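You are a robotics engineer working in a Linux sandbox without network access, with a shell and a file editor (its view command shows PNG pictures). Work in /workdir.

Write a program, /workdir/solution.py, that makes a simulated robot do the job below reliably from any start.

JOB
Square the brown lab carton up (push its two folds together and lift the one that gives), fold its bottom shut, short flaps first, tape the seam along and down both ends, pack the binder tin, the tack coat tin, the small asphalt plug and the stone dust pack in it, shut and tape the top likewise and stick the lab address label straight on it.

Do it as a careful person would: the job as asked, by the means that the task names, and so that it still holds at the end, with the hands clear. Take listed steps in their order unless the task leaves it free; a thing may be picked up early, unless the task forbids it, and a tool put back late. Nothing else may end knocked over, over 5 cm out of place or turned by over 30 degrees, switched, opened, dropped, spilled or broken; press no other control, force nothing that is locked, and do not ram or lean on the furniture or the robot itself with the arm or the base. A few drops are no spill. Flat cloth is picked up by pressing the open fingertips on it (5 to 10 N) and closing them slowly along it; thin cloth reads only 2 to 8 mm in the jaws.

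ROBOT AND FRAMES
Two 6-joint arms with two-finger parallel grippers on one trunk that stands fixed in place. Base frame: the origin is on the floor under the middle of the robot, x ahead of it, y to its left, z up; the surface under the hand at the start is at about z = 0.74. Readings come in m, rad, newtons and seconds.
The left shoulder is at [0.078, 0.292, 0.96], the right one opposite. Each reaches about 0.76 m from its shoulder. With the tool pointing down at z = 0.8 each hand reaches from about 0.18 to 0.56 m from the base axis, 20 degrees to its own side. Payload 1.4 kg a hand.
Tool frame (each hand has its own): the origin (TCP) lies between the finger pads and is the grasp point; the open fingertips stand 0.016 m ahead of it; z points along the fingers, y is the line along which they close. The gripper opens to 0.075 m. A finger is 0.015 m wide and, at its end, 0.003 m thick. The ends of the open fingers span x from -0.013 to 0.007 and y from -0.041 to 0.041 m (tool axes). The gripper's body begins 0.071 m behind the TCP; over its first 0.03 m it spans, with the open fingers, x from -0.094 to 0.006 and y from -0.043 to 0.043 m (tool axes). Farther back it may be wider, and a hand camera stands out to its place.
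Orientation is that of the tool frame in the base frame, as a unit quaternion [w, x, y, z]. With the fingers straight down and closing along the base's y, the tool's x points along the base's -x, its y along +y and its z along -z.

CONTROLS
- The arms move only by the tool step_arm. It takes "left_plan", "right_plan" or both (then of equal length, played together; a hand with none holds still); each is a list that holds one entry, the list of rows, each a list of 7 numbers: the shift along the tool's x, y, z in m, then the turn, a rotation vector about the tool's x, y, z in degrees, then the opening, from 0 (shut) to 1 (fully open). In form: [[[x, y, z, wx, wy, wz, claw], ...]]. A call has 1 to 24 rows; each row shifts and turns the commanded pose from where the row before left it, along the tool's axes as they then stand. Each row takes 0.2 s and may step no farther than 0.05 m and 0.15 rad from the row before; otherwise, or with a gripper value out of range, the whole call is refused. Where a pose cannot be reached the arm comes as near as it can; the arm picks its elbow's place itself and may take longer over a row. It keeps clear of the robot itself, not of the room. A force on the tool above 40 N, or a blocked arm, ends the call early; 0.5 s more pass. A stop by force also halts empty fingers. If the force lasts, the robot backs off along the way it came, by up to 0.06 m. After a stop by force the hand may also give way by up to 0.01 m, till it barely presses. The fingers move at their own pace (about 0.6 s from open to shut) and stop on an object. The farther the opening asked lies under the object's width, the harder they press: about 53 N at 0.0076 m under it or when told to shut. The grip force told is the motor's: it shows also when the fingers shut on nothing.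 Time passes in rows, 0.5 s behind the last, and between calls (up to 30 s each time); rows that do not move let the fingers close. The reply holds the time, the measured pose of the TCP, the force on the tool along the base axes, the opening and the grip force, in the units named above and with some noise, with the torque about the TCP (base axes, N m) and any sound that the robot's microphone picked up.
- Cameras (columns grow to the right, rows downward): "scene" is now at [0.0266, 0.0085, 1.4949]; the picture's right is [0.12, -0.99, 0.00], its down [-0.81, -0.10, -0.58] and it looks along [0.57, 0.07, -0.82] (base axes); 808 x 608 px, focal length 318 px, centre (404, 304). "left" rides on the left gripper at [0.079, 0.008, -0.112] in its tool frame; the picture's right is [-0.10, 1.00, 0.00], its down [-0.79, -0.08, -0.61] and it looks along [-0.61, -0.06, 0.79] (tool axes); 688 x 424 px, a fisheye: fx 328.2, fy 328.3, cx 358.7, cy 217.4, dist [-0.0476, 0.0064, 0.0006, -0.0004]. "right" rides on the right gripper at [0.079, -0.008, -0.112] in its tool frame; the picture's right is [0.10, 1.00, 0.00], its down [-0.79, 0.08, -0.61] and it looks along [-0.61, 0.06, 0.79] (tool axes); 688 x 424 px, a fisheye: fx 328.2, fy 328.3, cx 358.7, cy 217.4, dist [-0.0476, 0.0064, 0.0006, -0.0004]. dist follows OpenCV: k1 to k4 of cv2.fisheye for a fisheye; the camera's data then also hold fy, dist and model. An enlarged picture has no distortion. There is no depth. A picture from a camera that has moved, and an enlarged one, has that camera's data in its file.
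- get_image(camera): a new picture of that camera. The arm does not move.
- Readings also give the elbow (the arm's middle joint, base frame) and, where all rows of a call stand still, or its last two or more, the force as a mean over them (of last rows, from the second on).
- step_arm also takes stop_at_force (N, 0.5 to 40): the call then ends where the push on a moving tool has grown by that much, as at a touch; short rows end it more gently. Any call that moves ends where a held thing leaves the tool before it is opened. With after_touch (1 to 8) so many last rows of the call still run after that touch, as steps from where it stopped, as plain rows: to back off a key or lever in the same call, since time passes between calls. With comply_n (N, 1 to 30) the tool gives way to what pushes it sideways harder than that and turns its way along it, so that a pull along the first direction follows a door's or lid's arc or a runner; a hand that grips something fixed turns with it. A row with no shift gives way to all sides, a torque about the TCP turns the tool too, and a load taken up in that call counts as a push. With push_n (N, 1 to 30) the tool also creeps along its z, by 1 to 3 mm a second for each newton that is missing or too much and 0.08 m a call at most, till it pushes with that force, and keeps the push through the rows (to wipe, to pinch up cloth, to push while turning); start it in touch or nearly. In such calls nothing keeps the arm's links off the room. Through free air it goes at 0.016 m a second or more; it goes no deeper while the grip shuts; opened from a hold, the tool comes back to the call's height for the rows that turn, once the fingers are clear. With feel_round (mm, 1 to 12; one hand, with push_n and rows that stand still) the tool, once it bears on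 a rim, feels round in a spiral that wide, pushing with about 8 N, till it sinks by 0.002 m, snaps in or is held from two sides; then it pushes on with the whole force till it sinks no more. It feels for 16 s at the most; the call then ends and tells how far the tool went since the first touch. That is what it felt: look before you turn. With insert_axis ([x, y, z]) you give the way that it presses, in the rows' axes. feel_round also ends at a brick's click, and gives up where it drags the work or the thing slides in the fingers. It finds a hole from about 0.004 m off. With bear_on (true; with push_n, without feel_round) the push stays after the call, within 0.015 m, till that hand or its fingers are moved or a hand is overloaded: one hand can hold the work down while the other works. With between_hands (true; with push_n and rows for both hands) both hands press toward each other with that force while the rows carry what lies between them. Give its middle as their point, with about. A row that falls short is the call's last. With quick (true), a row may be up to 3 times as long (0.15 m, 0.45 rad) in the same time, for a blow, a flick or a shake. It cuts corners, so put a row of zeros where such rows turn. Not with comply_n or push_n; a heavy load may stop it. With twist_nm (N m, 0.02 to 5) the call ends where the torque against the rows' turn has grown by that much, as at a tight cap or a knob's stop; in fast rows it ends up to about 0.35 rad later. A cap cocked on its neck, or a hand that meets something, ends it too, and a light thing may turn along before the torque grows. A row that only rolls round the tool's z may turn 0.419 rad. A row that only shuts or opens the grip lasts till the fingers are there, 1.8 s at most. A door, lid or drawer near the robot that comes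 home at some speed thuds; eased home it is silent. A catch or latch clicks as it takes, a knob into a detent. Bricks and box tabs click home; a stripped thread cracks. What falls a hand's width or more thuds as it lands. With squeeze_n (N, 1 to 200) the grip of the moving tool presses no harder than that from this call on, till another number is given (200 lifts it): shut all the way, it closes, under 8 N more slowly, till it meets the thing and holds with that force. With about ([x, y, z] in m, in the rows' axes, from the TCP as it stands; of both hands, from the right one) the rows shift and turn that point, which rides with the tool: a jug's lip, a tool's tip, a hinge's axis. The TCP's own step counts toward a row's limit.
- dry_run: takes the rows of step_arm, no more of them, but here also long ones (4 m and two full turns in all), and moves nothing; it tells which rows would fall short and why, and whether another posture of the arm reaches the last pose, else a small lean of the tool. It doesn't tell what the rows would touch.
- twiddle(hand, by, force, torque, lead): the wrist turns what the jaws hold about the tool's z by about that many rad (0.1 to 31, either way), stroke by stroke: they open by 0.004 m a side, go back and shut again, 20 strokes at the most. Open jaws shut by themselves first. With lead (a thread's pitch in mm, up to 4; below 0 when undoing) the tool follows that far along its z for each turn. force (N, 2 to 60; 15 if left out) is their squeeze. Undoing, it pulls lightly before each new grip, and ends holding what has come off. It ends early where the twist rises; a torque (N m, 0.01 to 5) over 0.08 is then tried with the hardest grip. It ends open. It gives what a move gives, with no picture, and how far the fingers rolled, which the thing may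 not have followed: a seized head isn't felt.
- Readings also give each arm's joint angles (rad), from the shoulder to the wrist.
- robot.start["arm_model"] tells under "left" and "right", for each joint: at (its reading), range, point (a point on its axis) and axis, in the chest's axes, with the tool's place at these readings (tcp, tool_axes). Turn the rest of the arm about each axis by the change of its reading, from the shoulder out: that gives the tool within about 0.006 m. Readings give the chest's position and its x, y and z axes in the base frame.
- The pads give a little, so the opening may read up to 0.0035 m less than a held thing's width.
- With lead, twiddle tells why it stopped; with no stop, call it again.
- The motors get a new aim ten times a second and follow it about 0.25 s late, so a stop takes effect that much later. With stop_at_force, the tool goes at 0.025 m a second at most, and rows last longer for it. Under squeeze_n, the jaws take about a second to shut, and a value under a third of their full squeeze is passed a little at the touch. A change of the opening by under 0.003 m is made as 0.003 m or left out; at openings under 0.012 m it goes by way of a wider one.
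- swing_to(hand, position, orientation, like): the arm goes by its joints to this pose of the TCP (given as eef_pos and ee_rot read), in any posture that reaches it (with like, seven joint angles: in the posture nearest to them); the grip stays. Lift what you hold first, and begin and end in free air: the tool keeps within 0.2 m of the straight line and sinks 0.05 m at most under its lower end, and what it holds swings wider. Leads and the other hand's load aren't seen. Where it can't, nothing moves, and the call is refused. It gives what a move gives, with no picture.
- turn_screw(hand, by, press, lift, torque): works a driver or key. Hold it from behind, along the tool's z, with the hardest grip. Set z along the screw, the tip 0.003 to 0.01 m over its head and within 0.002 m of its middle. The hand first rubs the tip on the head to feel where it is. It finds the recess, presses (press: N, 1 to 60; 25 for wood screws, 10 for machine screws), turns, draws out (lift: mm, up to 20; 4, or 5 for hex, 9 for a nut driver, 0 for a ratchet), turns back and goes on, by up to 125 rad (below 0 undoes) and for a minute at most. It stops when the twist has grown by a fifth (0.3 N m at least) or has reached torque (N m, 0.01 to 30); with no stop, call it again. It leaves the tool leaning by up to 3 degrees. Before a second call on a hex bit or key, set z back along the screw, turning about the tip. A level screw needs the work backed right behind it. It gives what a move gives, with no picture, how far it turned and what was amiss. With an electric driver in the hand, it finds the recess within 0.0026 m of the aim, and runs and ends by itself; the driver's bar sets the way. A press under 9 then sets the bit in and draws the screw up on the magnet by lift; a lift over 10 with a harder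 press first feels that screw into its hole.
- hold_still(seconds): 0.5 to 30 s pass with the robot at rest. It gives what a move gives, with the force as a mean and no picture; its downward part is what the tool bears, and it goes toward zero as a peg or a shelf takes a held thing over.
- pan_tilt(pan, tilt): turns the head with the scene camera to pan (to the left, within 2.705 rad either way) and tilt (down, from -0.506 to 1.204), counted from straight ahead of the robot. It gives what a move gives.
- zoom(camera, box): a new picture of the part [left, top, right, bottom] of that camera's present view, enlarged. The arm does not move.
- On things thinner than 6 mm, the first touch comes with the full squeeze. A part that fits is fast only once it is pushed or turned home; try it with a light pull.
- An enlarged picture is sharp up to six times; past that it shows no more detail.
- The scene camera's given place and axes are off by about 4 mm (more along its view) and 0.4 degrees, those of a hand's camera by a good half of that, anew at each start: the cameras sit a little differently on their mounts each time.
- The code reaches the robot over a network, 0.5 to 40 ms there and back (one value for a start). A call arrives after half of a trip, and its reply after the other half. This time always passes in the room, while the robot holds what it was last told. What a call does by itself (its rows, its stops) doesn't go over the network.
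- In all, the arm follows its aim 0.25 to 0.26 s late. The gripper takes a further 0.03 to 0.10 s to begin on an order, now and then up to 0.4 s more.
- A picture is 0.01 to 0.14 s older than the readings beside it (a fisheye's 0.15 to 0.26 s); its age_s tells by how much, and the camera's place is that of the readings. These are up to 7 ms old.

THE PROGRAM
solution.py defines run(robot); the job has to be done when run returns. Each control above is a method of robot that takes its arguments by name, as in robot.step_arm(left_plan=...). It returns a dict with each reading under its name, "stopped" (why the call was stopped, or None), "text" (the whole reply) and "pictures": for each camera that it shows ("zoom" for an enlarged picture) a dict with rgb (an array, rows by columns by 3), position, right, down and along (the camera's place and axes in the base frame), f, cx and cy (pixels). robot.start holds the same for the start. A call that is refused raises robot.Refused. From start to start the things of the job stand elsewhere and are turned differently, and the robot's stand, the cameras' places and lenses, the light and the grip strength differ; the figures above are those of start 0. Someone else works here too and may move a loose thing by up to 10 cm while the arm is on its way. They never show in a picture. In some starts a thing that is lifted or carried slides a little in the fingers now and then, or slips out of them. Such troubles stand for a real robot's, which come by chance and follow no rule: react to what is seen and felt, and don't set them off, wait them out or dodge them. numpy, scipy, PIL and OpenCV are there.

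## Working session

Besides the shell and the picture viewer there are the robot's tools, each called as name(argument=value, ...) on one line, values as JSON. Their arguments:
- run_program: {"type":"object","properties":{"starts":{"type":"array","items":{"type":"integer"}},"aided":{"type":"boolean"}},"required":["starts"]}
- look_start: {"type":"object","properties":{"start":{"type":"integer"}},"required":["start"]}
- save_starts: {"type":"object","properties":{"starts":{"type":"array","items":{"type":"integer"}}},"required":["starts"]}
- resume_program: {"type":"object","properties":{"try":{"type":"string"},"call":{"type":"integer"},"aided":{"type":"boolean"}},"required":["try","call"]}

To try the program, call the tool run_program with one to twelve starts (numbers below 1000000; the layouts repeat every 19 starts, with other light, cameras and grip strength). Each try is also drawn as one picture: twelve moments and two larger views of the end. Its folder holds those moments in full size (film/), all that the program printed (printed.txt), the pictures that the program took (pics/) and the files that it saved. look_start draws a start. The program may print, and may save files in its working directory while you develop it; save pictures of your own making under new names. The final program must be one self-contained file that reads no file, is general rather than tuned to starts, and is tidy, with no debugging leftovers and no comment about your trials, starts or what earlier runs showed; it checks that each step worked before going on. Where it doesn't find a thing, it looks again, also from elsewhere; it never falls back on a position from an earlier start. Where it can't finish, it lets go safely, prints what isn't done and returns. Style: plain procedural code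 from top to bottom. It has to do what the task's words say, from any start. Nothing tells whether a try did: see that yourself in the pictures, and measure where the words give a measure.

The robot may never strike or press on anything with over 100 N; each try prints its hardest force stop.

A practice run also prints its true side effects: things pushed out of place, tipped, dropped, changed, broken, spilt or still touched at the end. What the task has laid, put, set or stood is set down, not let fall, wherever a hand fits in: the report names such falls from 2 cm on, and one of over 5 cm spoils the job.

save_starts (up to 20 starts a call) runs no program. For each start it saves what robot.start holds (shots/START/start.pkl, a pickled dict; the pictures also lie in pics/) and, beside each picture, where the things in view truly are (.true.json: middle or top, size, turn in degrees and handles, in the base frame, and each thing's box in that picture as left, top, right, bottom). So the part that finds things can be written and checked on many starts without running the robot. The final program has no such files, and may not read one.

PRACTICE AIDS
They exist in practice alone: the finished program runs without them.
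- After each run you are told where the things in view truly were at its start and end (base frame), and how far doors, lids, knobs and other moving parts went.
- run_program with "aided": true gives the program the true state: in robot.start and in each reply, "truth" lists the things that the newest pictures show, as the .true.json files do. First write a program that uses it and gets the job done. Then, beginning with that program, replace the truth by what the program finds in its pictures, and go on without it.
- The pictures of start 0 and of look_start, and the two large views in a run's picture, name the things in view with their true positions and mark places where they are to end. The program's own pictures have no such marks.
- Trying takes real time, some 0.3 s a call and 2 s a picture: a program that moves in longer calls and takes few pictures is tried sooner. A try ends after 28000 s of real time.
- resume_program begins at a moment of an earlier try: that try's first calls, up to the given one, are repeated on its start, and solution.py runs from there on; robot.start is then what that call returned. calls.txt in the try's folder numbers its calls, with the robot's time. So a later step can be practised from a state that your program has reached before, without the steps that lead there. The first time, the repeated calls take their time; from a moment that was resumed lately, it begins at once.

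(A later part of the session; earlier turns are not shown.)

View /tmp/v1.png

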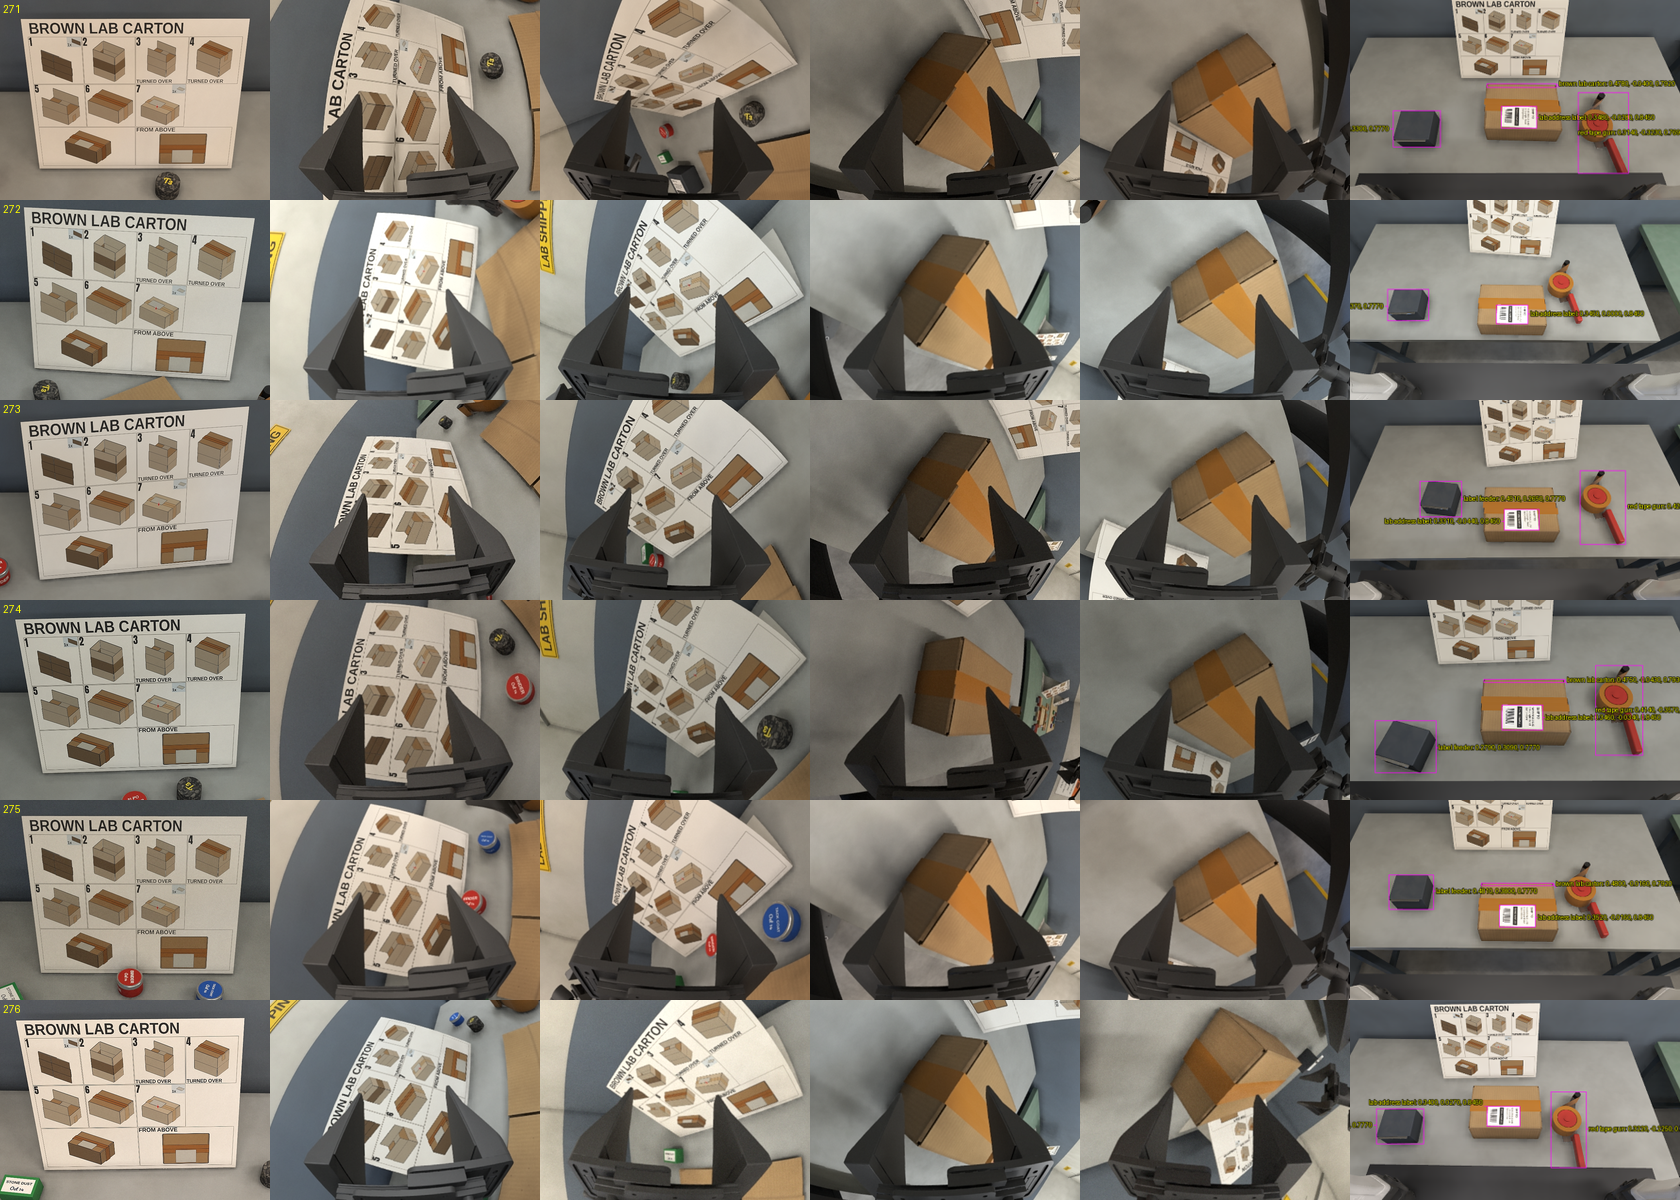

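View /tmp/v2.png

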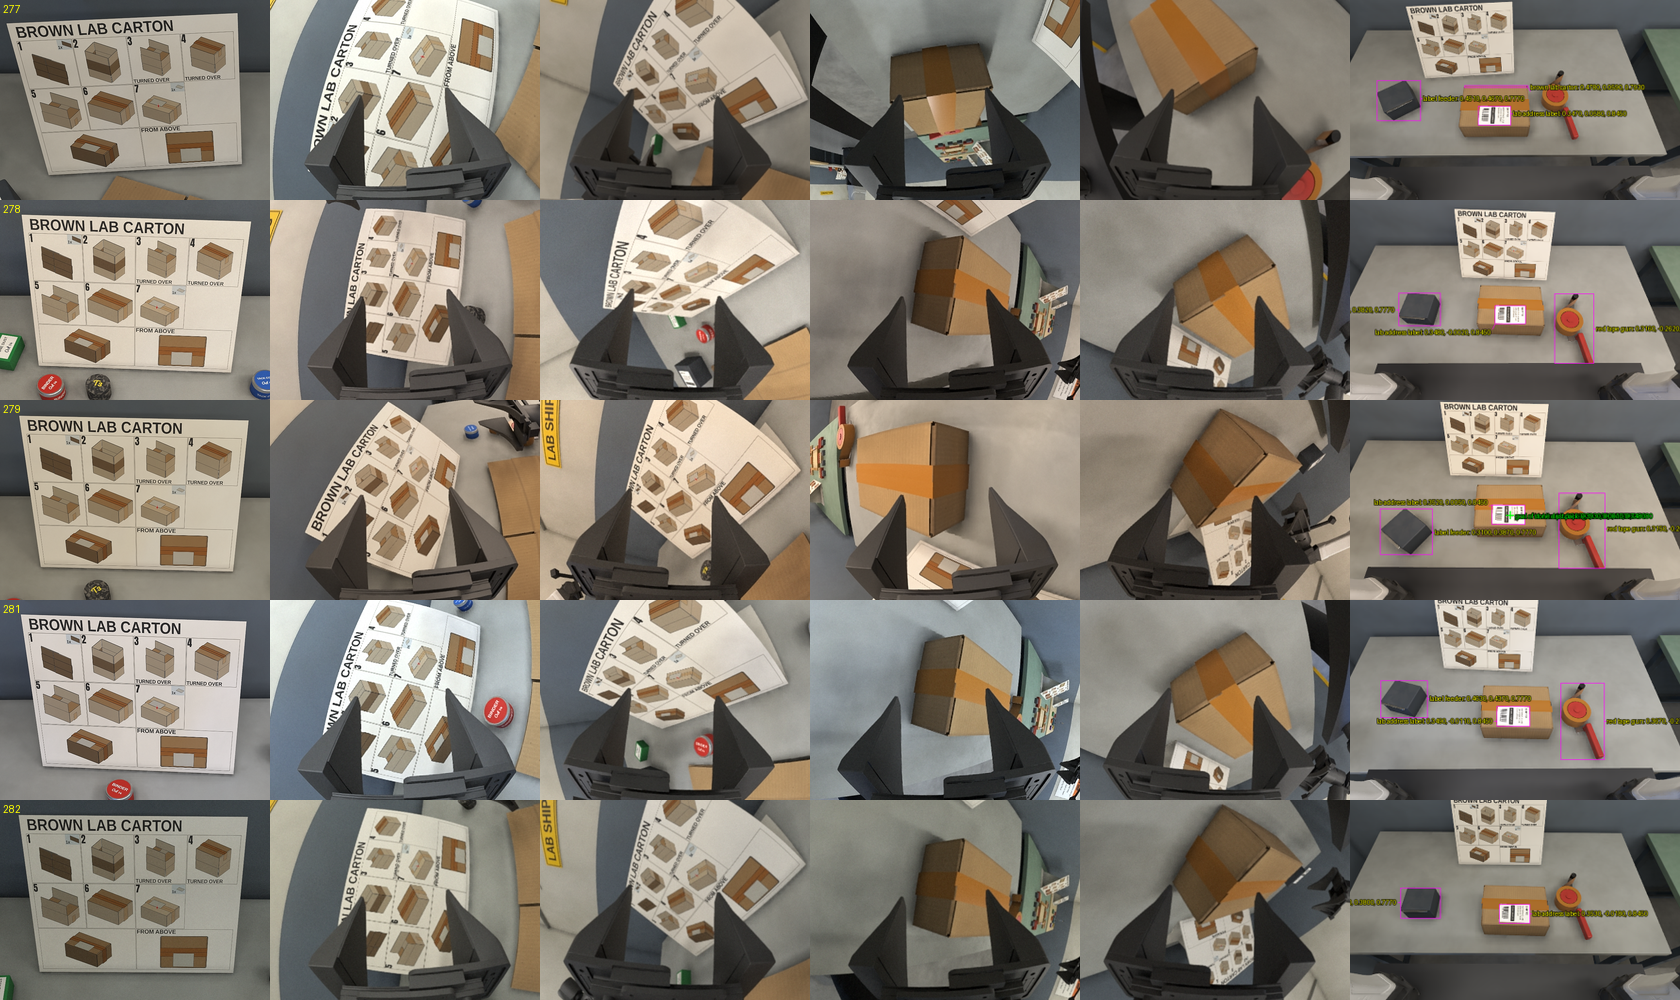

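View /tmp/v3.png

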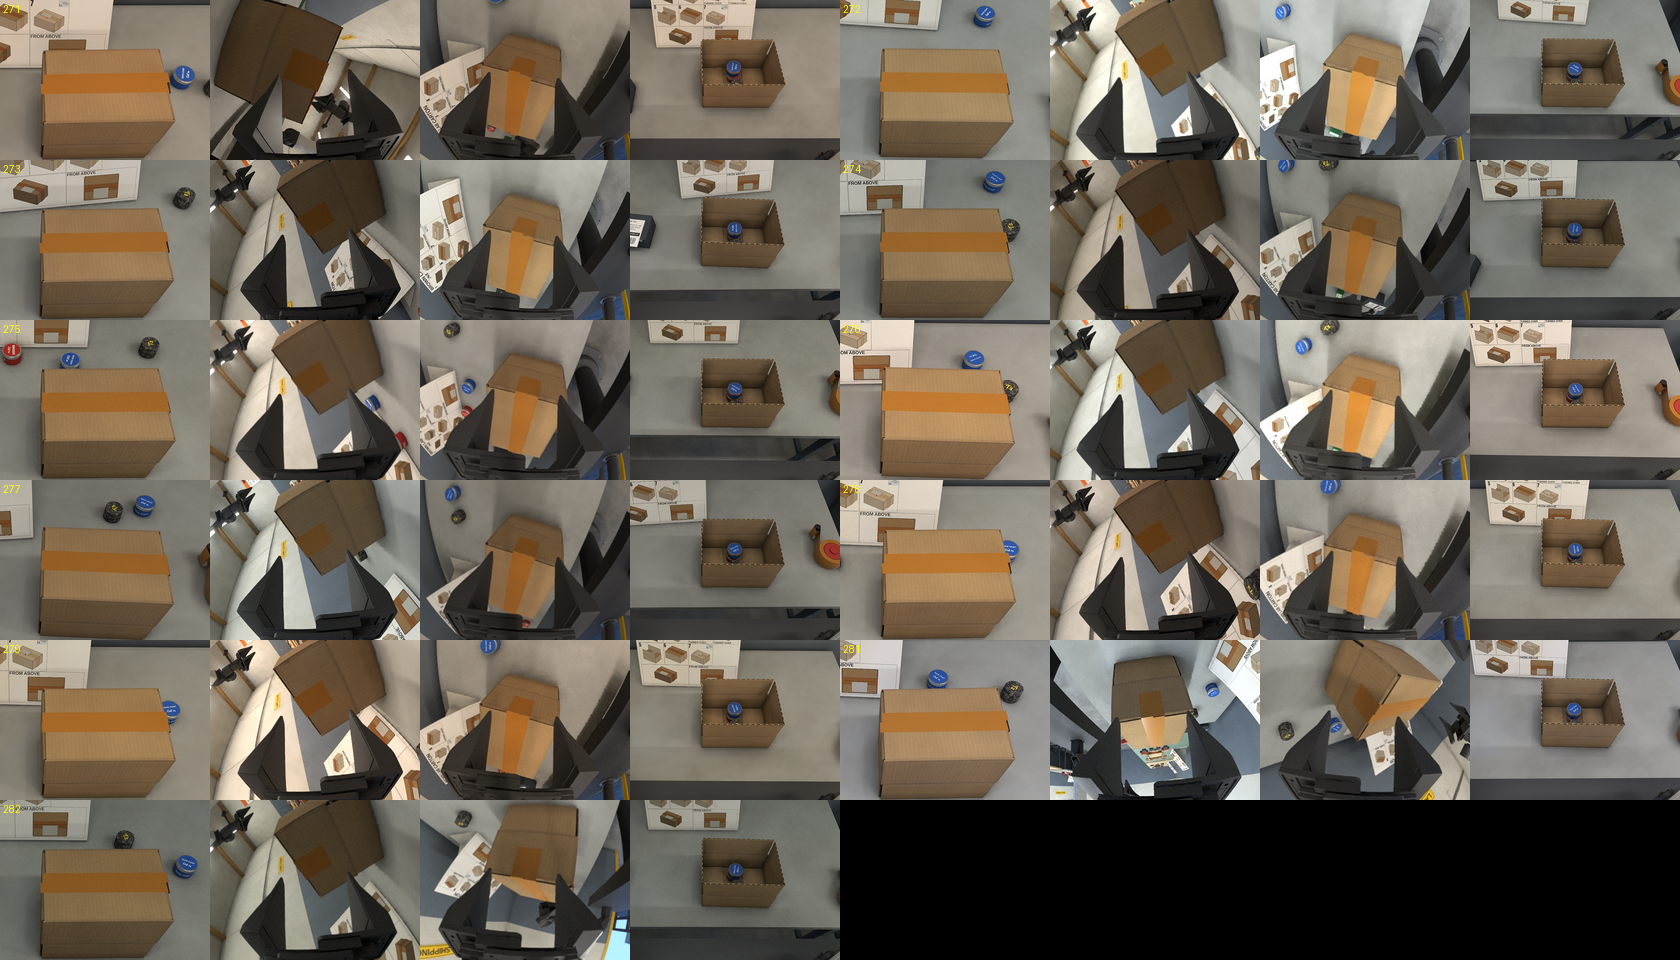

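View /workdir/runs/113_start280/film.png

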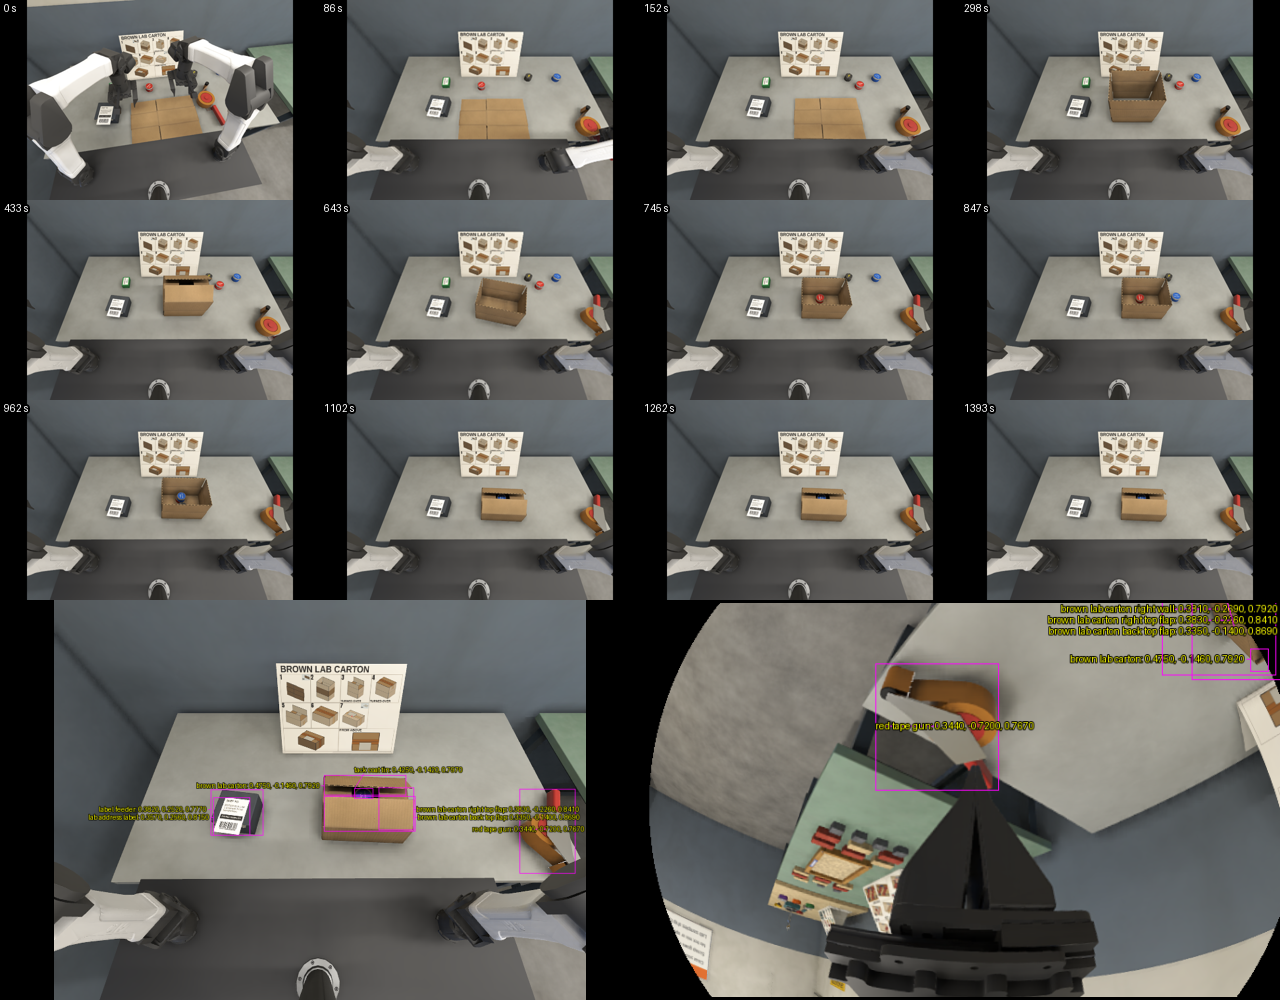

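```bash
cd /workdir; ls runs/113_start280; grep -n "left the tool" runs/113_start280/calls.txt | head; n=$(grep -n "left the tool" runs/113_start280/calls.txt | head -1 | cut -d: -f1); sed -n "$((n-14)),$((n+12))p" runs/113_start280/calls.txt | cut -c1-260
```

```text
calls.txt
film
film.png
pics
printed.txt
solution.pysed: invalid option -- '1'
Usage: sed [OPTION]... {script-only-if-no-other-script} [input-file]...

  -n, --quiet, --silent
                 suppress automatic printing of pattern space
      --debug
                 annotate program execution
  -e script, --expression=script
                 add the script to the commands to be executed
  -f script-file, --file=script-file
                 add the contents of script-file to the commands to be executed
  --follow-symlinks
                 follow symlinks when processing in place
  -i[SUFFIX], --in-place[=SUFFIX]
                 edit files in place (makes backup if SUFFIX supplied)
  -l N, --line-length=N
                 specify the desired line-wrap length for the 'l' command
  --posix
                 disable all GNU extensions.
  -E, -r, --regexp-extended
                 use extended regular expressions in the script
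                 (for portability use POSIX -E).
  -s, --separate
                 consider files as separate rather than as a single,
                 continuous long stream.
      --sandbox
                 operate in sandbox mode (disable e/r/w commands).
  -u, --unbuffered
                 load minimal amounts of data from the input files and flush
                 the output buffers more often
  -z, --null-data
                 separate lines by NUL characters
      --help     display this help and exit
      --version  output version information and exit

If no -e, --expression, -f, or --file option is given, then the first
non-option argument is taken as the sed script to interpret.  All
remaining arguments are names of input files; if no input files are
specified, then the standard input is read.

GNU sed home page: <https://www.gnu.org/software/sed/>.
General help using GNU software: <https://www.gnu.org/gethelp/>.
```

```bash
cd /workdir; cat src/75_closing.py
```

```text
# ---------------------------------------------------------------- folding the flaps

def set_flaps(**angles):
    carton = S.things["carton"]
    upper = tuple(angles.get(name, old) for name, old in zip(("left", "right", "near", "far"), carton.upper))
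    note("carton", changed(carton, upper=upper))


def fold_short_flaps():
    """Both at once and far into the carton, so that they spring back to level."""
    centre, u, _ = frame()
    hinges = {hand: centre - side * LONG / 2 * u + (WALL / 2 - BOARD) * Z for hand, side in SIDE.items()}

    def fingers(angle, force=0.0, off=0.0, steep=78):
        poses = {}
        for hand, side in SIDE.items():
            along, out = cos(angle) * Z + sin(angle) * side * u, sin(angle) * Z - cos(angle) * side * u
            R = leaning(side * u, -Z, np.interp(angle, (0, 110, 150), (40, 60, steep))) @ rot(Z, 180)
            touch = hinges[hand] + np.interp(angle, (90, 150), (0.06, 0.048)) * along + (0.003 + off) * out
            poses[hand] = pushing(hand, tip_at(touch, R, TIP_EDGE), -force * out, touch)
        return poses

    travel(fingers(0, off=0.03), 0.0)
    move(together(*(fingers(angle, np.interp(angle, (30, 120), (0, 6))) for angle in (*range(0, 131, 10), 137))))
    wait(8)
    reached = [(tip(hand) - hinges[hand]) @ np.column_stack([Z, side * u]) for hand, side in SIDE.items()]
    move(together(*(fingers(angle, steep=68) for angle in range(130, 59, -10))))
    move(together({hand: moved(pose, 0.05 * Z) for hand, pose in fingers(60).items()}), 0.015)
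    if min(heading(way) % 360 for way in reached) < 135:
        raise Trouble("the short flaps did not go down far enough")
    note("carton", changed(S.things["carton"], fold=90.0))
    set_flaps(left=90, right=90)


def fold_long_flap(name):
    """Both hands bear on the flap's edge and roll it down; it springs back half the way."""
    carton = see_carton()
    centre, u, v = frame()
    inward = v if name == "near" else -v
    hinge = centre + WALL / 2 * Z - (SHORT + BOARD) / 2 * inward
    pitch, bearing = (-2, np.array([-0.02, 0.005, -0.013])) if name == "near" else (28, np.array([0.01, 0.012, -0.028]))

    def fingers(angle, force=0.0, up=0.0):
        poses, slant = {}, min(8, 90 - angle)
        for hand, side in SIDE.items():
            touch = hinge + FLAP * (cos(angle) * Z + sin(angle) * inward) + up * Z - 0.055 * side * u
            rest = tip_at(touch, rot(v, -50 * side) @ tool(carton.yaw + 90, pitch), bearing * (1, side, 1))
            poses[hand] = pushing(hand, rest, force * (sin(slant) * inward - cos(slant) * Z), touch)
        return poses

    travel(fingers(0, up=0.035), 0.0)
    move(together(fingers(0), fingers(0, 6)), 0.008)
    move(together(*(fingers(angle, 8) for angle in np.linspace(0, 90, 13)[1:])), 0.007)
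    wait(6)
    short = min(tip(hand)[2] - tip_of(flat)[2] for hand, flat in fingers(90).items())
    move(together(fingers(90), *(fingers(angle, up=0.012) for angle in (80, 70, 60, 50)), fingers(40, up=0.04)), 0.015)
    if short > 0.025:
        set_flaps(left=60, right=60)
        raise Trouble(f"the {name} long flap did not go down")
    set_flaps(**{name: 50})


def fold_flaps():
    bring_carton(work_places)
    if min(S.things["carton"].upper[:2]) < 90:
        fold_short_flaps()
    for k, name in ((2, "near"), (3, "far")):
        if S.things["carton"].upper[k] < 50:
            park()
            fold_long_flap(name)


# ---------------------------------------------------------------- taping

ROLLER_RADIUS = 0.013
ABOVE = forward("left", np.array([-0.55, -0.15, 1.35, 0.3, -0.2, 1.5]))  # clear of the gun's way


def roller_in_hand():
    load = S.held["right"]
    return load.grasp[1].T @ (level(load.thing.at, GUN_Z) + rot(Z, load.thing.yaw) @ GUN_ROLLER - load.grasp[0])


def gun_pose(point, yaw, lead, force=np.zeros(3)):
    """The right hand's aim for the roller to be at a point, the handle leading it leftward by an angle."""
    load, u = S.held["right"], toward(yaw)
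    R = axes(sin(lead) * u - cos(lead) * Z, toward(yaw + 90)) @ tool(load.thing.yaw - 180).T @ load.grasp[1]
    return pushing("right", (point - R @ roller_in_hand(), R), force, point)


def taped(picture, start, end, across):
    """Whether a strip of the carton has tape on it, which is far less blue than the card on either side."""
    points = np.linspace(start, end, 16)[:, None] + np.array([-0.048, -0.011, 0.011, 0.048])[:, None] * across
    logs = np.log(sample(picture, cv2.GaussianBlur(picture.rgb.astype(np.float32), (0, 0), 1.5), points) + 4)
    warm, seen = logs[..., 0] - logs[..., 2], sample(picture, 1 - hidden(picture), points) > 0
    tape, card = warm[:, 1:3][seen[:, 1:3]], warm[:, ::3][seen[:, ::3]]
    return min(len(tape), len(card)) > 7 and np.mean(tape > np.median(card) + 0.22) > 0.85


def check_tape():
    """The head looks at the seam, and each hand at its end of the carton."""
    park()
    carton = S.things["carton"]
    see_carton(changed(carton, upper=SHUT), changed(carton, upper=(90, 90, 50, 50)))
    centre, u, v = frame()
    middle = centre + (WALL / 2 + BOARD) * Z
    if not taped(close_up(middle, 0.16), middle - 0.115 * u, middle + 0.115 * u, v):
        raise Trouble("the seam is not taped all along")
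    note("carton", changed(S.things["carton"], upper=SHUT))
    for hand, side in SIDE.items():
        edge = centre + WALL / 2 * Z - side * (LONG / 2 + BOARD) * u
        stops = viewpoints(hand, edge - 0.025 * Z, unit(0.7 * Z - side * u - 0.3 * v), 0.2, 0.3)
        for stop in islice((stop for stop in stops if side * (stop[0] + stop[1] @ LENS - edge) @ u < -0.1), 2):
            travel({hand: stop}, OPEN)
            wait(0.5)
            if taped(photo(hand), edge - 0.008 * Z, edge - 0.04 * Z, v):
                break
        else:
            raise Trouble(f"the tape does not run down the {hand} end")


def gun_lies_ready():
    """Whether it can be taken for taping and leaves room round the carton."""
    gun, carton = S.things["gun"], taping_places(S.things["carton"])[0]
    gap = gaps(stacked(shape("carton", carton)), skin(shape("gun", gun))).min()
    return gap > 0.12 and gun_room(gun, [taping_grasp(gun)]) > 0.005


def hold_long_flaps():
    """A left finger on each long flap keeps the seam shut. Gives the hand's pose without the push."""
    centre, u, _ = frame()
    rest = choose([tip_at(centre + (WALL / 2 + BOARD) * Z - back * u, leaning(u, -Z, lean) @ rot(Z, 180))
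                   for back, lean in ((0.06, 55), (0.07, 50), (0.075, 44))],
                  lambda rest: [freedom("left", moved(rest, 0.075 * Z))], "hold the long flaps", 0.03)
    travel({"left": moved(rest, 0.075 * Z)}, OPEN)
    for height, force in ((0.035, 0), (0.03, 10), (0.015, 14), (0, 15)):
        move({"left": [pushing("left", moved(rest, height * Z), -force * Z)]}, 0.008)
    if pose("left")[0][2] > rest[0][2] + 0.012:
        raise Trouble("the long flaps do not shut")
    return rest


def tape_seam():
    """Up the right wall, along the seam and down the left wall; then the tape is drawn over the blade."""
    if S.things["carton"].upper == SHUT:  # a pass that was broken off may have done it
        with suppress(Trouble):
            return check_tape()
    locate("gun")
    if S.failures and not gun_lies_ready():
        stage_gun()
    bring_carton(taping_places, 0.014)
    take_gun(taping_grasp(S.things["gun"]))
    regauge_gun(on_table=True)
    lift("right")
    rest = hold_long_flaps()
    resting = S.things["carton"]
    carton = see_carton(changed(resting, upper=SHUT))
    note("carton", changed(carton, upper=resting.upper))
    centre, u, v = frame()
    top, wall = WALL / 2 + BOARD + ROLLER_RADIUS, LONG / 2 + BOARD + ROLLER_RADIUS

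    def gun(along, height, lead, force=np.zeros(3), drift=0.0):
        return gun_pose(centre + along * u + height * Z + drift * v, carton.yaw, lead, force)

    def press(along, height, lead, drift=0.0):
        return gun(along + 0.002, top + height, lead, 6 * u - 0.5 * Z, drift)

    def reached():
        p, R = pose("right")
        return (p + R @ roller_in_hand() - centre) @ u

    def roll(step, *stops):
        move({"right": list(stops)}, step, 0.05)
        check_load("right")

    def brace(style, up=0.0, force=0.0):
        point = centre + (WALL / 2 + BOARD + up) * Z + style[0] * u + style[1] * v
        return pushing("left", tip_at(point, tool(heading(point - base("left")), 27, 103, style[2])), -force * (Z + u / 4))

    def measures(option):
        drop, lead, *style = option
        for right in (gun(-0.152, top - 0.043, lead), gun(-0.165, top - 0.08, lead - drop)):
            yield room("right", right, obstacles(["carton"])) + 0.008
        for left, right in product((brace(style, 0, 8.8), brace(style, 0.03)),
                                   (gun(-0.157, top - 0.021, lead), press(0.004 - wall, -0.076, lead - drop))):
            yield min(between_arms({"left": left, "right": right}, loads=False), 0.4 * freedom("left", left))
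        yield between_arms({"left": brace(style), "right": gun(-0.15, top - 0.021, lead)}) + 0.01

    drop, lead, *style = choose(product((0, 7, 14), (85, 92, 98), (-0.02, -0.045, 0), (-0.012, -0.035, 0.035), (-20, -10)),
                                measures, "tape the left wall", 0.025)
    halfway = choose((0.02, 0.03, 0.04, 0.05), lambda along: [between_arms(
        {"left": S.aim["left"], "right": gun(along, top, -5, -9 * Z - u)}, loads=False)], "tape the seam", -0.004, -0.012)
    travel({"right": gun(wall + 0.035, -0.014, -5)})
    regauge_gun()
    S.heard = ""
    roll(0.006, gun(wall + 0.02, -0.014, -5), gun(wall, -0.014, -5, -4 * u))
    roll(0.004, gun(wall, 0.031, -5, 0.5 * Z - 4 * u), gun(wall - 0.004, top, -5, 0.5 * Z - 1.5 * u))
    if "rip" not in S.heard:
        raise Trouble("the tape did not stick to the carton")
    roll(0.005, gun(0.114, top + 0.005, -5, drift=0.008))  # a push makes the roller drift toward the robot
    regauge_gun()
    roll(0.005, gun(0.113, top - 0.004, -5, drift=0.01), gun(0.11, top, -5, -8 * Z, 0.01))
    roll(0.006, gun(halfway, top, -5, -9 * Z - u, 0.006))
    note("carton", carton)
    move({"left": [moved(rest, 0.01 * Z), moved(rest, 0.06 * Z - 0.05 * u)]}, 0.012)
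    travel({"left": ABOVE}, 0.0)
    regauge_gun()
    roll(0.008, gun(-0.04, top, 35, -8 * Z - u))
    roll(0.008, gun(-0.105, top, 85, -6 * Z))
    roll(0.004, gun(-0.15, top - 0.003, lead, -3.5 * Z))
    roll(0.004, gun(-0.157, top - 0.021, lead))
    travel({"left": brace(style, 0.03)})
    move({"left": [brace(style), brace(style, 0, 8.8)]}, 0.008)
    regauge_gun()
    drop, _ = roomiest(range(drop, lead - 70, 3), lambda drop: [  # the gun may have swivelled since
        room("right", gun(-0.165, top - 0.08, lead - drop), obstacles(["carton"])),
        between_arms({"left": S.aim["left"], "right": press(0.004 - wall, -0.076, lead - drop)}, loads=False)], 0.015)
    roll(0.004, gun(-0.152, top - 0.043, lead, drift=0.006))
    roll(0.004, gun(0.004 - wall, top - 0.043, lead, drift=0.006), press(0.004 - wall, -0.043, lead, 0.006))
    felt = np.clip(reached(), -wall, 0.02 - wall)
    roll(0.004, press(felt, -0.043, lead, 0.006), press(felt, -0.076, lead - drop, 0.002))
    roll(0.006, gun(-0.165, top - 0.08, lead - drop))
    move({"left": [brace(style, 0.03)]})
    park("left")
    roll(0.012, gun(-0.175, 0.01, 35), gun(-0.17, 0.11, 22))
    roll(0.018, gun(0.1, 0.11, 0))
    regauge_gun()
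    put_down("right", S.held["right"].thing)
    check_tape()
```

```bash
cd /workdir; cat src/60_handling.py; cat src/90_run.py
```

```text
# ---------------------------------------------------------------- taking and putting down

HOVER = 0.07
SNUG = 0.008


def carried(grasp, thing, target):
    """The hand's pose when the thing that it grasps has got to a target."""
    turn = rot(Z, target.yaw - thing.yaw)
    return level(target.at, 0) + turn @ (grasp[0] - level(thing.at, 0)), turn @ grasp[1]


def above(pose, height):
    return moved(pose, height * (Z - pose[1][:, 2]) / 2)


def access(hand, pose, world, opening):
    """The room at a pose and above it. A nearly stretched arm counts as cramped, since it moves and feels poorly."""
    stops = pose, eased(hand, above(pose, HOVER))
    bends = (inverse(hand, (p - S.error[hand][6:9], R))[2] - FORE_BEND for p, R in stops)
    yield from (np.interp(bend, (0, 0.3, 0.34, 0.6, 1.6), (-0.02, 0, 0.005, 0.008, 0.04)) for bend in bends)
    yield from (room(hand, stop, world, opening) for stop in stops)


def choose(options, measure, what, enough=0.012, least=0.0):
    option, free = roomiest(options, measure, enough)
    if free < least:
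        raise Trouble(f"there is no room to {what}")
    return option


def spot(hand, name):
    """Check with the hand's camera that a thing is still in its place; gives that place more exactly."""
    known = S.things[name]
    wait(0.5)
    picture = photo(hand)
    if seen := refine(name, picture, known):
        if name in ITEMS:  # a slanting view tells their distance poorly
            sight = unit(level(seen.at, LOOKS[name].z) - picture.position)
            away = unit(sight[:2])
            seen.at -= ramp(-sight[2], 0.7, 0.45) * np.clip((seen.at - known.at[:2]) @ away, -0.035, 0.035) * away
        turn = (seen.yaw - known.yaw + 90) % 180 - 90
        if apart(note(name, changed(seen, yaw=known.yaw + turn)).at, known.at) < 0.025 and abs(turn) < 20:
            return S.things[name]
    raise Trouble(f"the {name} is no longer where it was")


def fasten(hand, name, grasp, weight, centre):
    """From now on the thing goes with the hand."""
    (p, R), thing = grasp, S.things.pop(name)
    S.held[hand] = SimpleNamespace(name=name, thing=thing, grasp=grasp, width=width(hand), weight=weight,
                                   centre=R.T @ (centre - p), skin=(skin(shape(name, thing)) - p) @ R)


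def check_load(hand):
    load = S.held[hand]
    if load and abs(width(hand) - load.width) > 0.006:
        S.held[hand], S.things[load.name] = None, changed(load.thing, at=pose(hand)[0][:2])
        raise Trouble(f"the {load.name} slipped out of the fingers")


def take(hand, name, grasp, opening, sizes, weight, squeeze):
    travel({hand: above(grasp, HOVER)}, opening)
    known, seen = S.things[name], spot(hand, name)
    grasp = carried(grasp, known, seen)
    move({hand: [above(grasp, 0.04)]}, 0.012)
    settle({hand: above(grasp, 0.04)}, 0.002)
    shift(hand, grasp[0] - above(grasp, 0.04)[0], 0.006)
    settle({hand: grasp})
    grip(hand, 0.0, squeeze_n=squeeze)
    wait(0.8)
    if min(abs(width(hand) - size) for size in sizes) > 0.006:
        grip(hand, opening)
        raise Trouble(f"the {name} was not gripped")
    fasten(hand, name, grasp, weight, level(seen.at, grasp[0][2]) + 0.01 * toward(seen.yaw) * (name == "gun"))
    S.held[hand].opening = opening


def lift(hand):
    move({hand: [above(S.held[hand].grasp, 0.04)]}, 0.006)
    check_load(hand)


def lower(hand, goal, opening):
    """Set the load down and let go of it."""
    check_load(hand)
    move({hand: [moved(goal, 0.012 * Z)]})
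    if S.held[hand].name in ITEMS:  # the gun may hang nose down and touch the table early
        settle({hand: moved(goal, 0.012 * Z)}, 0.002)
    shift(hand, -0.015 * Z, 0.004)
    check_load(hand)
    S.held[hand].weight = 0.0
    play({hand: [S.aim[hand]] * 2})
    grip(hand, opening)
    S.held[hand] = None


def put_down(hand, target):
    load = S.held[hand]
    goal = carried(load.grasp, load.thing, target)
    travel({hand: above(goal, 0.04)})
    lower(hand, goal, load.opening)
    S.things[load.name] = target
    move({hand: [above(S.aim[hand], HOVER)]}, 0.015)


def drag(name, grasp_room):
    """With a fingertip on its top, slide a thing to where it can be gripped. Tells whether there was room for that."""
    thing, world = S.things[name], obstacles([name])
    hand, force = nearer_hand(thing.at), 12 if name == "gun" else 6
    radial = heading(shape(name, thing)[0].centre - base(hand))
    crowded = min(0.002, spacing(name, thing) - SNUG - 0.002)

    def finger(thing, beyond, R):
        body = shape(name, thing)[0]
        return tip_at(body.centre + body.half[2] * Z + beyond * toward(radial), R)

    def measures(option):
        way, *style = option
        yield 1 if on_table(shape(name, thing)[0].centre[:2] + way - (0.05, 0.03)) else -1
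        for share in (0, 1, 0.25, 0.5, 0.75):
            slid = changed(thing, at=thing.at + share * way)
            yield from access(hand, finger(slid, *style), world, 0.0)
            yield off_body(hand, pushing(hand, finger(slid, *style), -force * Z)) - 0.015
            yield spacing(name, slid) - crowded
        yield grasp_room(changed(thing, at=thing.at + way))

    ways = [length * toward(radial + 180 + turn)[:2] for length, turn in product((0.06, 0.1, 0.15), (0, 30, -30, 60, -60, 90, -90))]
    slants = [tool(radial, pitch, roll) for pitch, roll in product((32, 38, 20), (90, -90, 110, -110))]  # a flatter tip slips
    (way, *style), free = roomiest(product(ways, (0.006, -0.002, -0.009, -0.015), slants), measures, 0.005)
    if free < 0:
        return False
    travel({hand: above(finger(thing, *style), HOVER)}, 0.0)
    start = finger(spot(hand, name), *style)
    move({hand: [moved(start, 0.012 * Z)]})
    settle({hand: moved(start, 0.012 * Z)}, 0.002)
    move({hand: [pushing(hand, moved(start, share * level(way, 0)), -force * Z) for share in (0, 0.5, 1.15)]}, 0.005)
    note(name, changed(thing, at=thing.at + way))
    move({hand: [moved(start, level(way, 0.01)), above(moved(start, level(way, 0)), HOVER)]}, 0.015)
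    return True


def free_up(name, grasp_room):
    """Slide a thing until a hand has room to grip it, as far as that can be done."""
    for _ in range(3):
        if grasp_room(S.things[name]) > 0.004 or not drag(name, grasp_room):
            return S.things[name]
        locate(name)
    raise Trouble(f"the {name} does not slide")


def withdraw():
    """Back out of whatever the hands were doing, and put back what they hold."""
    for hand in sorted(SIDE, key=lambda hand: bool(S.held[hand])):
        here, world = pose(hand), obstacles()
        free = room(hand, here, world)
        if free < 0.02 and apart(here[0], PARK[hand][0]) > 0.05:
            ways = (0.08 * Z, -0.08 * here[1][:, 2], 0.05 * (Z + SIDE[hand] * Y), 0.06 * SIDE[hand] * Y)
            out, _ = roomiest([eased(hand, moved(here, way)) for way in ways],
                              lambda end: (room(hand, between(here, end, s / 6), world) - free for s in range(2, 7)), -0.003)
            move({hand: [here, out]})
        if S.held[OTHER[hand]]:
            park(hand)
    for hand, load in S.held.items():
        if load and load.name != "label":
            check_load(hand)
            put_down(hand, load.thing)
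    park()


def let_go():
    """At the very end: what a hand still holds is set down where it is, and the arms go clear."""
    for hand, load in S.held.items():
        if load and load.name != "label":
            with suppress(Trouble):
                move({hand: [(level(S.aim[hand][0], load.grasp[0][2] - 0.005), S.aim[hand][1])]}, 0.005, stop_at_force=15)
            S.held[hand] = None
            grip(hand, OPEN)
            shift(hand, HOVER * Z)
    park()


# ---------------------------------------------------------------- the tape gun's places

GUN_OPENING = 0.05
TAPING_GRIP = np.array([-0.055, -0.018, 0.003])


def moving_grasps(gun):
    """By the handle, with the camera toward its end; after a mishap also the other way round, and more aslant."""
    styles = [(0, 0), (0, 12), (0, -12), (180, 0), (180, 15), (180, -12), (0, 25), (180, 30), (0, 40), (180, 45)]
    return [(level(gun.at, GUN_Z) + rot(Z, gun.yaw) @ [along, -0.018, 0.003], tool(gun.yaw + turn, pitch))
            for (turn, pitch), along in product(styles if S.failures else styles[:3], (-0.075, -0.06))]


def taping_grasp(gun):
    """By the handle, with the camera toward the roller."""
    return level(gun.at, GUN_Z) + rot(Z, gun.yaw) @ TAPING_GRIP, tool(gun.yaw - 180)


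def regauge_gun(on_table=False):
    """The gun may slide and swivel in the fingers; the dark ring on its roll tells the hand's camera how it lies
    in them. While it is still flat on the table, its depth in the fingers is fitted in place of the swivel."""
    load, picture, (p, R) = S.held["right"], photo("right"), pose("right")
    if on_table:
        load.grasp = load.grasp[0], load.grasp[1] @ turned(rotvec(load.grasp[1].T @ R) * Y)
    spokes, radii = np.array([toward(angle) for angle in range(110, 251, 4)]), np.arange(0.02, 0.052, 0.0001)
    red = cv2.GaussianBlur(picture.rgb[..., 0].astype(np.float32), (0, 0), 0.8)

    def grasp(n):
        turn = load.grasp[1] @ rot(Y, 0 if on_table else n[2] / 0.0016)
        return load.grasp[0] + turn @ [n[0], n[1], n[2] * on_table], turn

    def ring(n):
        turn, flat = R @ grasp(n)[1].T, rot(Z, load.thing.yaw)
        return p + turn @ (level(load.thing.at, GUN_Z) + flat @ (GUN_HUB + 0.026 * Z) - grasp(n)[0]), turn @ flat

    def misses(n):
        centre, face = ring(n)
        return np.linalg.norm(meet(picture, sights, centre, face[:, 2]) - centre, axis=1) - GUN_RING

    numbers = np.zeros(3)
    for _ in range(2):
        centre, face = ring(numbers)
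        points = centre + (radii[:, None] * spokes[:, None]) @ face.T
        values = sample(picture, red, points)
        dips = np.minimum(values[:, :-50], values[:, 50:]) / (values[:, 25:-25] + 10)
        sights = (points[np.arange(len(spokes)), 25 + dips.argmax(1)] - picture.position)[dips.max(1) > 1.3]
        fit = len(sights) > 15 and least_squares(misses, numbers, loss="soft_l1", f_scale=0.0002, x_scale=0.001)
        if not fit or np.median(np.abs(fit.fun)) > 0.0005:
            raise Trouble("the gun does not lie right in the fingers")
        numbers = fit.x
    load.grasp = grasp(numbers)


def take_gun(grasp):
    take("right", "gun", grasp, GUN_OPENING, [0.022], 4.9, 200)


def gun_room(gun, grasps):
    world = obstacles(gun=gun)
    return roomiest(grasps, lambda grasp: access("right", grasp, world, GUN_OPENING))[1]


def move_gun(targets, for_taping):
    """Carry the gun to the first of some places that has room."""
    gun = free_up("gun", lambda gun: gun_room(gun, moving_grasps(gun))) if S.failures else S.things["gun"]
    here = obstacles()

    def measures(option):
        target, grasp = option
        yield from access("right", grasp, here, GUN_OPENING)
        yield spacing("gun", target) - 0.02 * for_taping
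        there = obstacles(gun=target)
        yield from access("right", carried(grasp, gun, target), there, GUN_OPENING)
        if for_taping:
            yield from access("right", taping_grasp(target), there, GUN_OPENING)

    grasps = sorted(moving_grasps(gun), key=lambda grasp: -min(0.012, gun_room(gun, [grasp])))
    enough = min(0.012, gun_room(gun, grasps[:1])) - 0.002
    target, grasp = choose(product(targets, grasps if S.failures else grasps[:3]), measures, "put the gun down", enough)
    take_gun(grasp)
    lift("right")
    if S.gun_home is None:
        S.gun_home = S.held["right"].thing
    put_down("right", target)
    if apart(locate("gun").at, target.at) > 0.025:
        raise Trouble("the gun is not where it was put")


def stage_gun():
    """Out of the carton's way, and turned so that it can be taken for taping."""
    locate("gun")
    front, _, right, _ = S.table
    stages = [SimpleNamespace(at=(base("right") + reach * toward(azimuth))[:2], yaw=azimuth + turn)
              for reach, azimuth, turn in product((0.3, 0.34, 0.38, 0.42), range(-75, 0, 8), (95, 80, 110))]
    hubs = [(stage, stage.at + (rot(Z, stage.yaw) @ GUN_HUB)[:2]) for stage in stages]
    move_gun([stage for stage, (x, y) in sorted(hubs, key=lambda pair: max(pair[1][1], -0.58))
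              if x > front + 0.075 and y > right + 0.075], True)


def return_gun():
    """The carton makes way first."""
    home = stacked(shape("gun", S.gun_home))
    bring_carton(lambda carton: [place for y in (-0.04, 0.02) for place in places(carton, work_places(carton)[0].at[0], y)
                                 if gaps(home, skin(shape("carton", place))).min() > 0.05], 0.03)
    locate("gun")
    move_gun([changed(S.gun_home, at=S.gun_home.at + (dx, dy)) for dx, dy in product((0, 0.02, -0.02), (0, -0.02, 0.02))], False)


# ---------------------------------------------------------------- the job

def begin(robot):
    vars(S).clear()
    S.robot, S.reply, S.heard, S.failures = robot, robot.start, "", 0
    S.things, S.gun_home, S.pinches = {}, None, []
    S.error = {"scene": np.zeros(6), "left": np.zeros(15), "right": np.zeros(15)}
    S.grey = {camera: np.full(3, 140.0) for camera in S.error}
    S.held, S.claw, S.sent, S.aim = dict.fromkeys(SIDE), dict.fromkeys(SIDE, OPEN), {}, {}
    take_stock()
    ask("pan_tilt", pan=0.0, tilt=1.05)


def attempt(step, *arguments):
    """Try a step until it works, eight times at most."""
    mishaps = Trouble, S.robot.Refused, LookupError, ValueError
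    for S.failures in range(8):
        try:
            step(*arguments)
            return True
        except mishaps as trouble:
            print(f"{step.__name__}: {trouble}")
        for _ in range(3):
            try:
                withdraw()
                break
            except mishaps as trouble:
                print(f"withdraw: {trouble}")
    return False


STEPS = [("look at the table", look_round),
         ("calibrate the arms", calibrate),
         ("find the things", find_things),
         ("move the tape gun aside", stage_gun),
         ("slide the flat carton into place", drag_flat_carton),
         *((f"keep the {name} within reach", keep_in_reach, name) for name in ITEMS),
         ("square the carton up", square_carton),
         ("stand it bottom up", turn_carton, "on flaps"),
         ("fold its bottom shut", fold_flaps),
         ("tape its bottom", tape_seam),
         ("turn it over", turn_carton, "upright"),
         *((f"pack the {name}", pack, name) for name in SLOTS),
         ("fold its top shut", fold_flaps),
         ("tape its top", tape_seam),
         ("stick the label on it", stick_label),
         ("put the tape gun back", return_gun)]


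def run(robot):
    begin(robot)
    undone = [what for what, *_ in STEPS]
    for what, step, *arguments in STEPS:
        if attempt(step, *arguments):
            undone.remove(what)
        elif step is keep_in_reach:  # only a precaution
            undone.remove(what)
        elif step is not stick_label:
            break
    attempt(let_go)
    if undone:
        print("Not done:", "; ".join(undone))
```

```bash
cd /workdir; head -3 runs/113_start280/calls.txt | cut -c1-300; awk '{print}' runs/113_start280/calls.txt | cut -c1-200 | sed -n 335,440p
```

```text
1 0.8 s swing_to
2 1.5 s swing_to
3 2.6 s pan_tilt
335 609.3 s step_arm
336 610.0 s swing_to
337 610.7 s swing_to
338 610.7 s get_image
339 611.0 s zoom
340 611.4 s zoom
341 620.3 s step_arm
342 621.2 s step_arm
343 624.5 s step_arm
344 629.9 s step_arm
345 633.7 s step_arm
346 635.2 s step_arm
347 638.0 s step_arm
348 643.4 s step_arm
349 644.1 s swing_to
350 644.8 s swing_to
351 644.8 s get_image
352 645.1 s zoom
353 645.6 s zoom
354 645.9 s get_image
355 646.1 s zoom
356 646.5 s zoom
357 652.2 s step_arm
358 655.1 s step_arm
359 657.4 s step_arm
360 658.6 s step_arm
361 661.3 s step_arm
362 666.1 s step_arm
363 666.8 s swing_to
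364 667.5 s swing_to
365 667.6 s get_image
366 667.8 s zoom
367 668.2 s zoom
368 668.4 s get_image
369 668.6 s zoom
370 669.1 s zoom
371 672.4 s step_arm
372 673.4 s hold_still
373 673.4 s get_image
374 674.6 s step_arm
375 675.5 s step_arm
376 677.5 s step_arm
377 678.2 s step_arm
378 680.9 s step_arm
379 682.2 s hold_still
380 684.4 s step_arm
381 685.7 s step_arm
382 686.8 s step_arm
383 687.5 s step_arm
384 688.9 s step_arm
385 689.8 s step_arm
386 691.3 s step_arm
387 692.9 s step_arm
388 695.6 s step_arm
389 696.4 s swing_to
390 696.4 s get_image
391 696.6 s zoom
392 697.1 s zoom
393 697.2 s zoom
394 700.1 s step_arm
395 701.1 s hold_still
396 701.1 s get_image
397 702.3 s step_arm
398 703.0 s step_arm
399 704.9 s step_arm
400 705.7 s step_arm
401 706.4 s step_arm
402 707.1 s step_arm
403 709.9 s step_arm
404 711.2 s hold_still
405 713.1 s step_arm
406 718.5 s step_arm
407 720.4 s step_arm
408 721.2 s step_arm
409 722.7 s step_arm
410 723.4 s step_arm
411 724.8 s step_arm
412 725.5 s step_arm
413 726.6 s step_arm
414 727.3 s step_arm
415 728.1 s step_arm
416 728.8 s step_arm
417 729.6 s step_arm
418 731.0 s step_arm
419 731.9 s step_arm
420 733.2 s step_arm
421 735.5 s step_arm
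422 738.9 s step_arm
423 743.4 s step_arm
424 744.2 s swing_to
425 744.2 s zoom
426 744.3 s get_image
427 744.5 s zoom
428 744.9 s zoom
429 745.0 s get_image
430 745.2 s zoom
431 745.6 s zoom
432 750.0 s step_arm
433 751.0 s hold_still
434 751.1 s get_image
435 752.4 s step_arm
436 753.1 s step_arm
437 755.0 s step_arm
438 758.1 s step_arm
439 759.5 s hold_still
440 761.6 s step_arm
```

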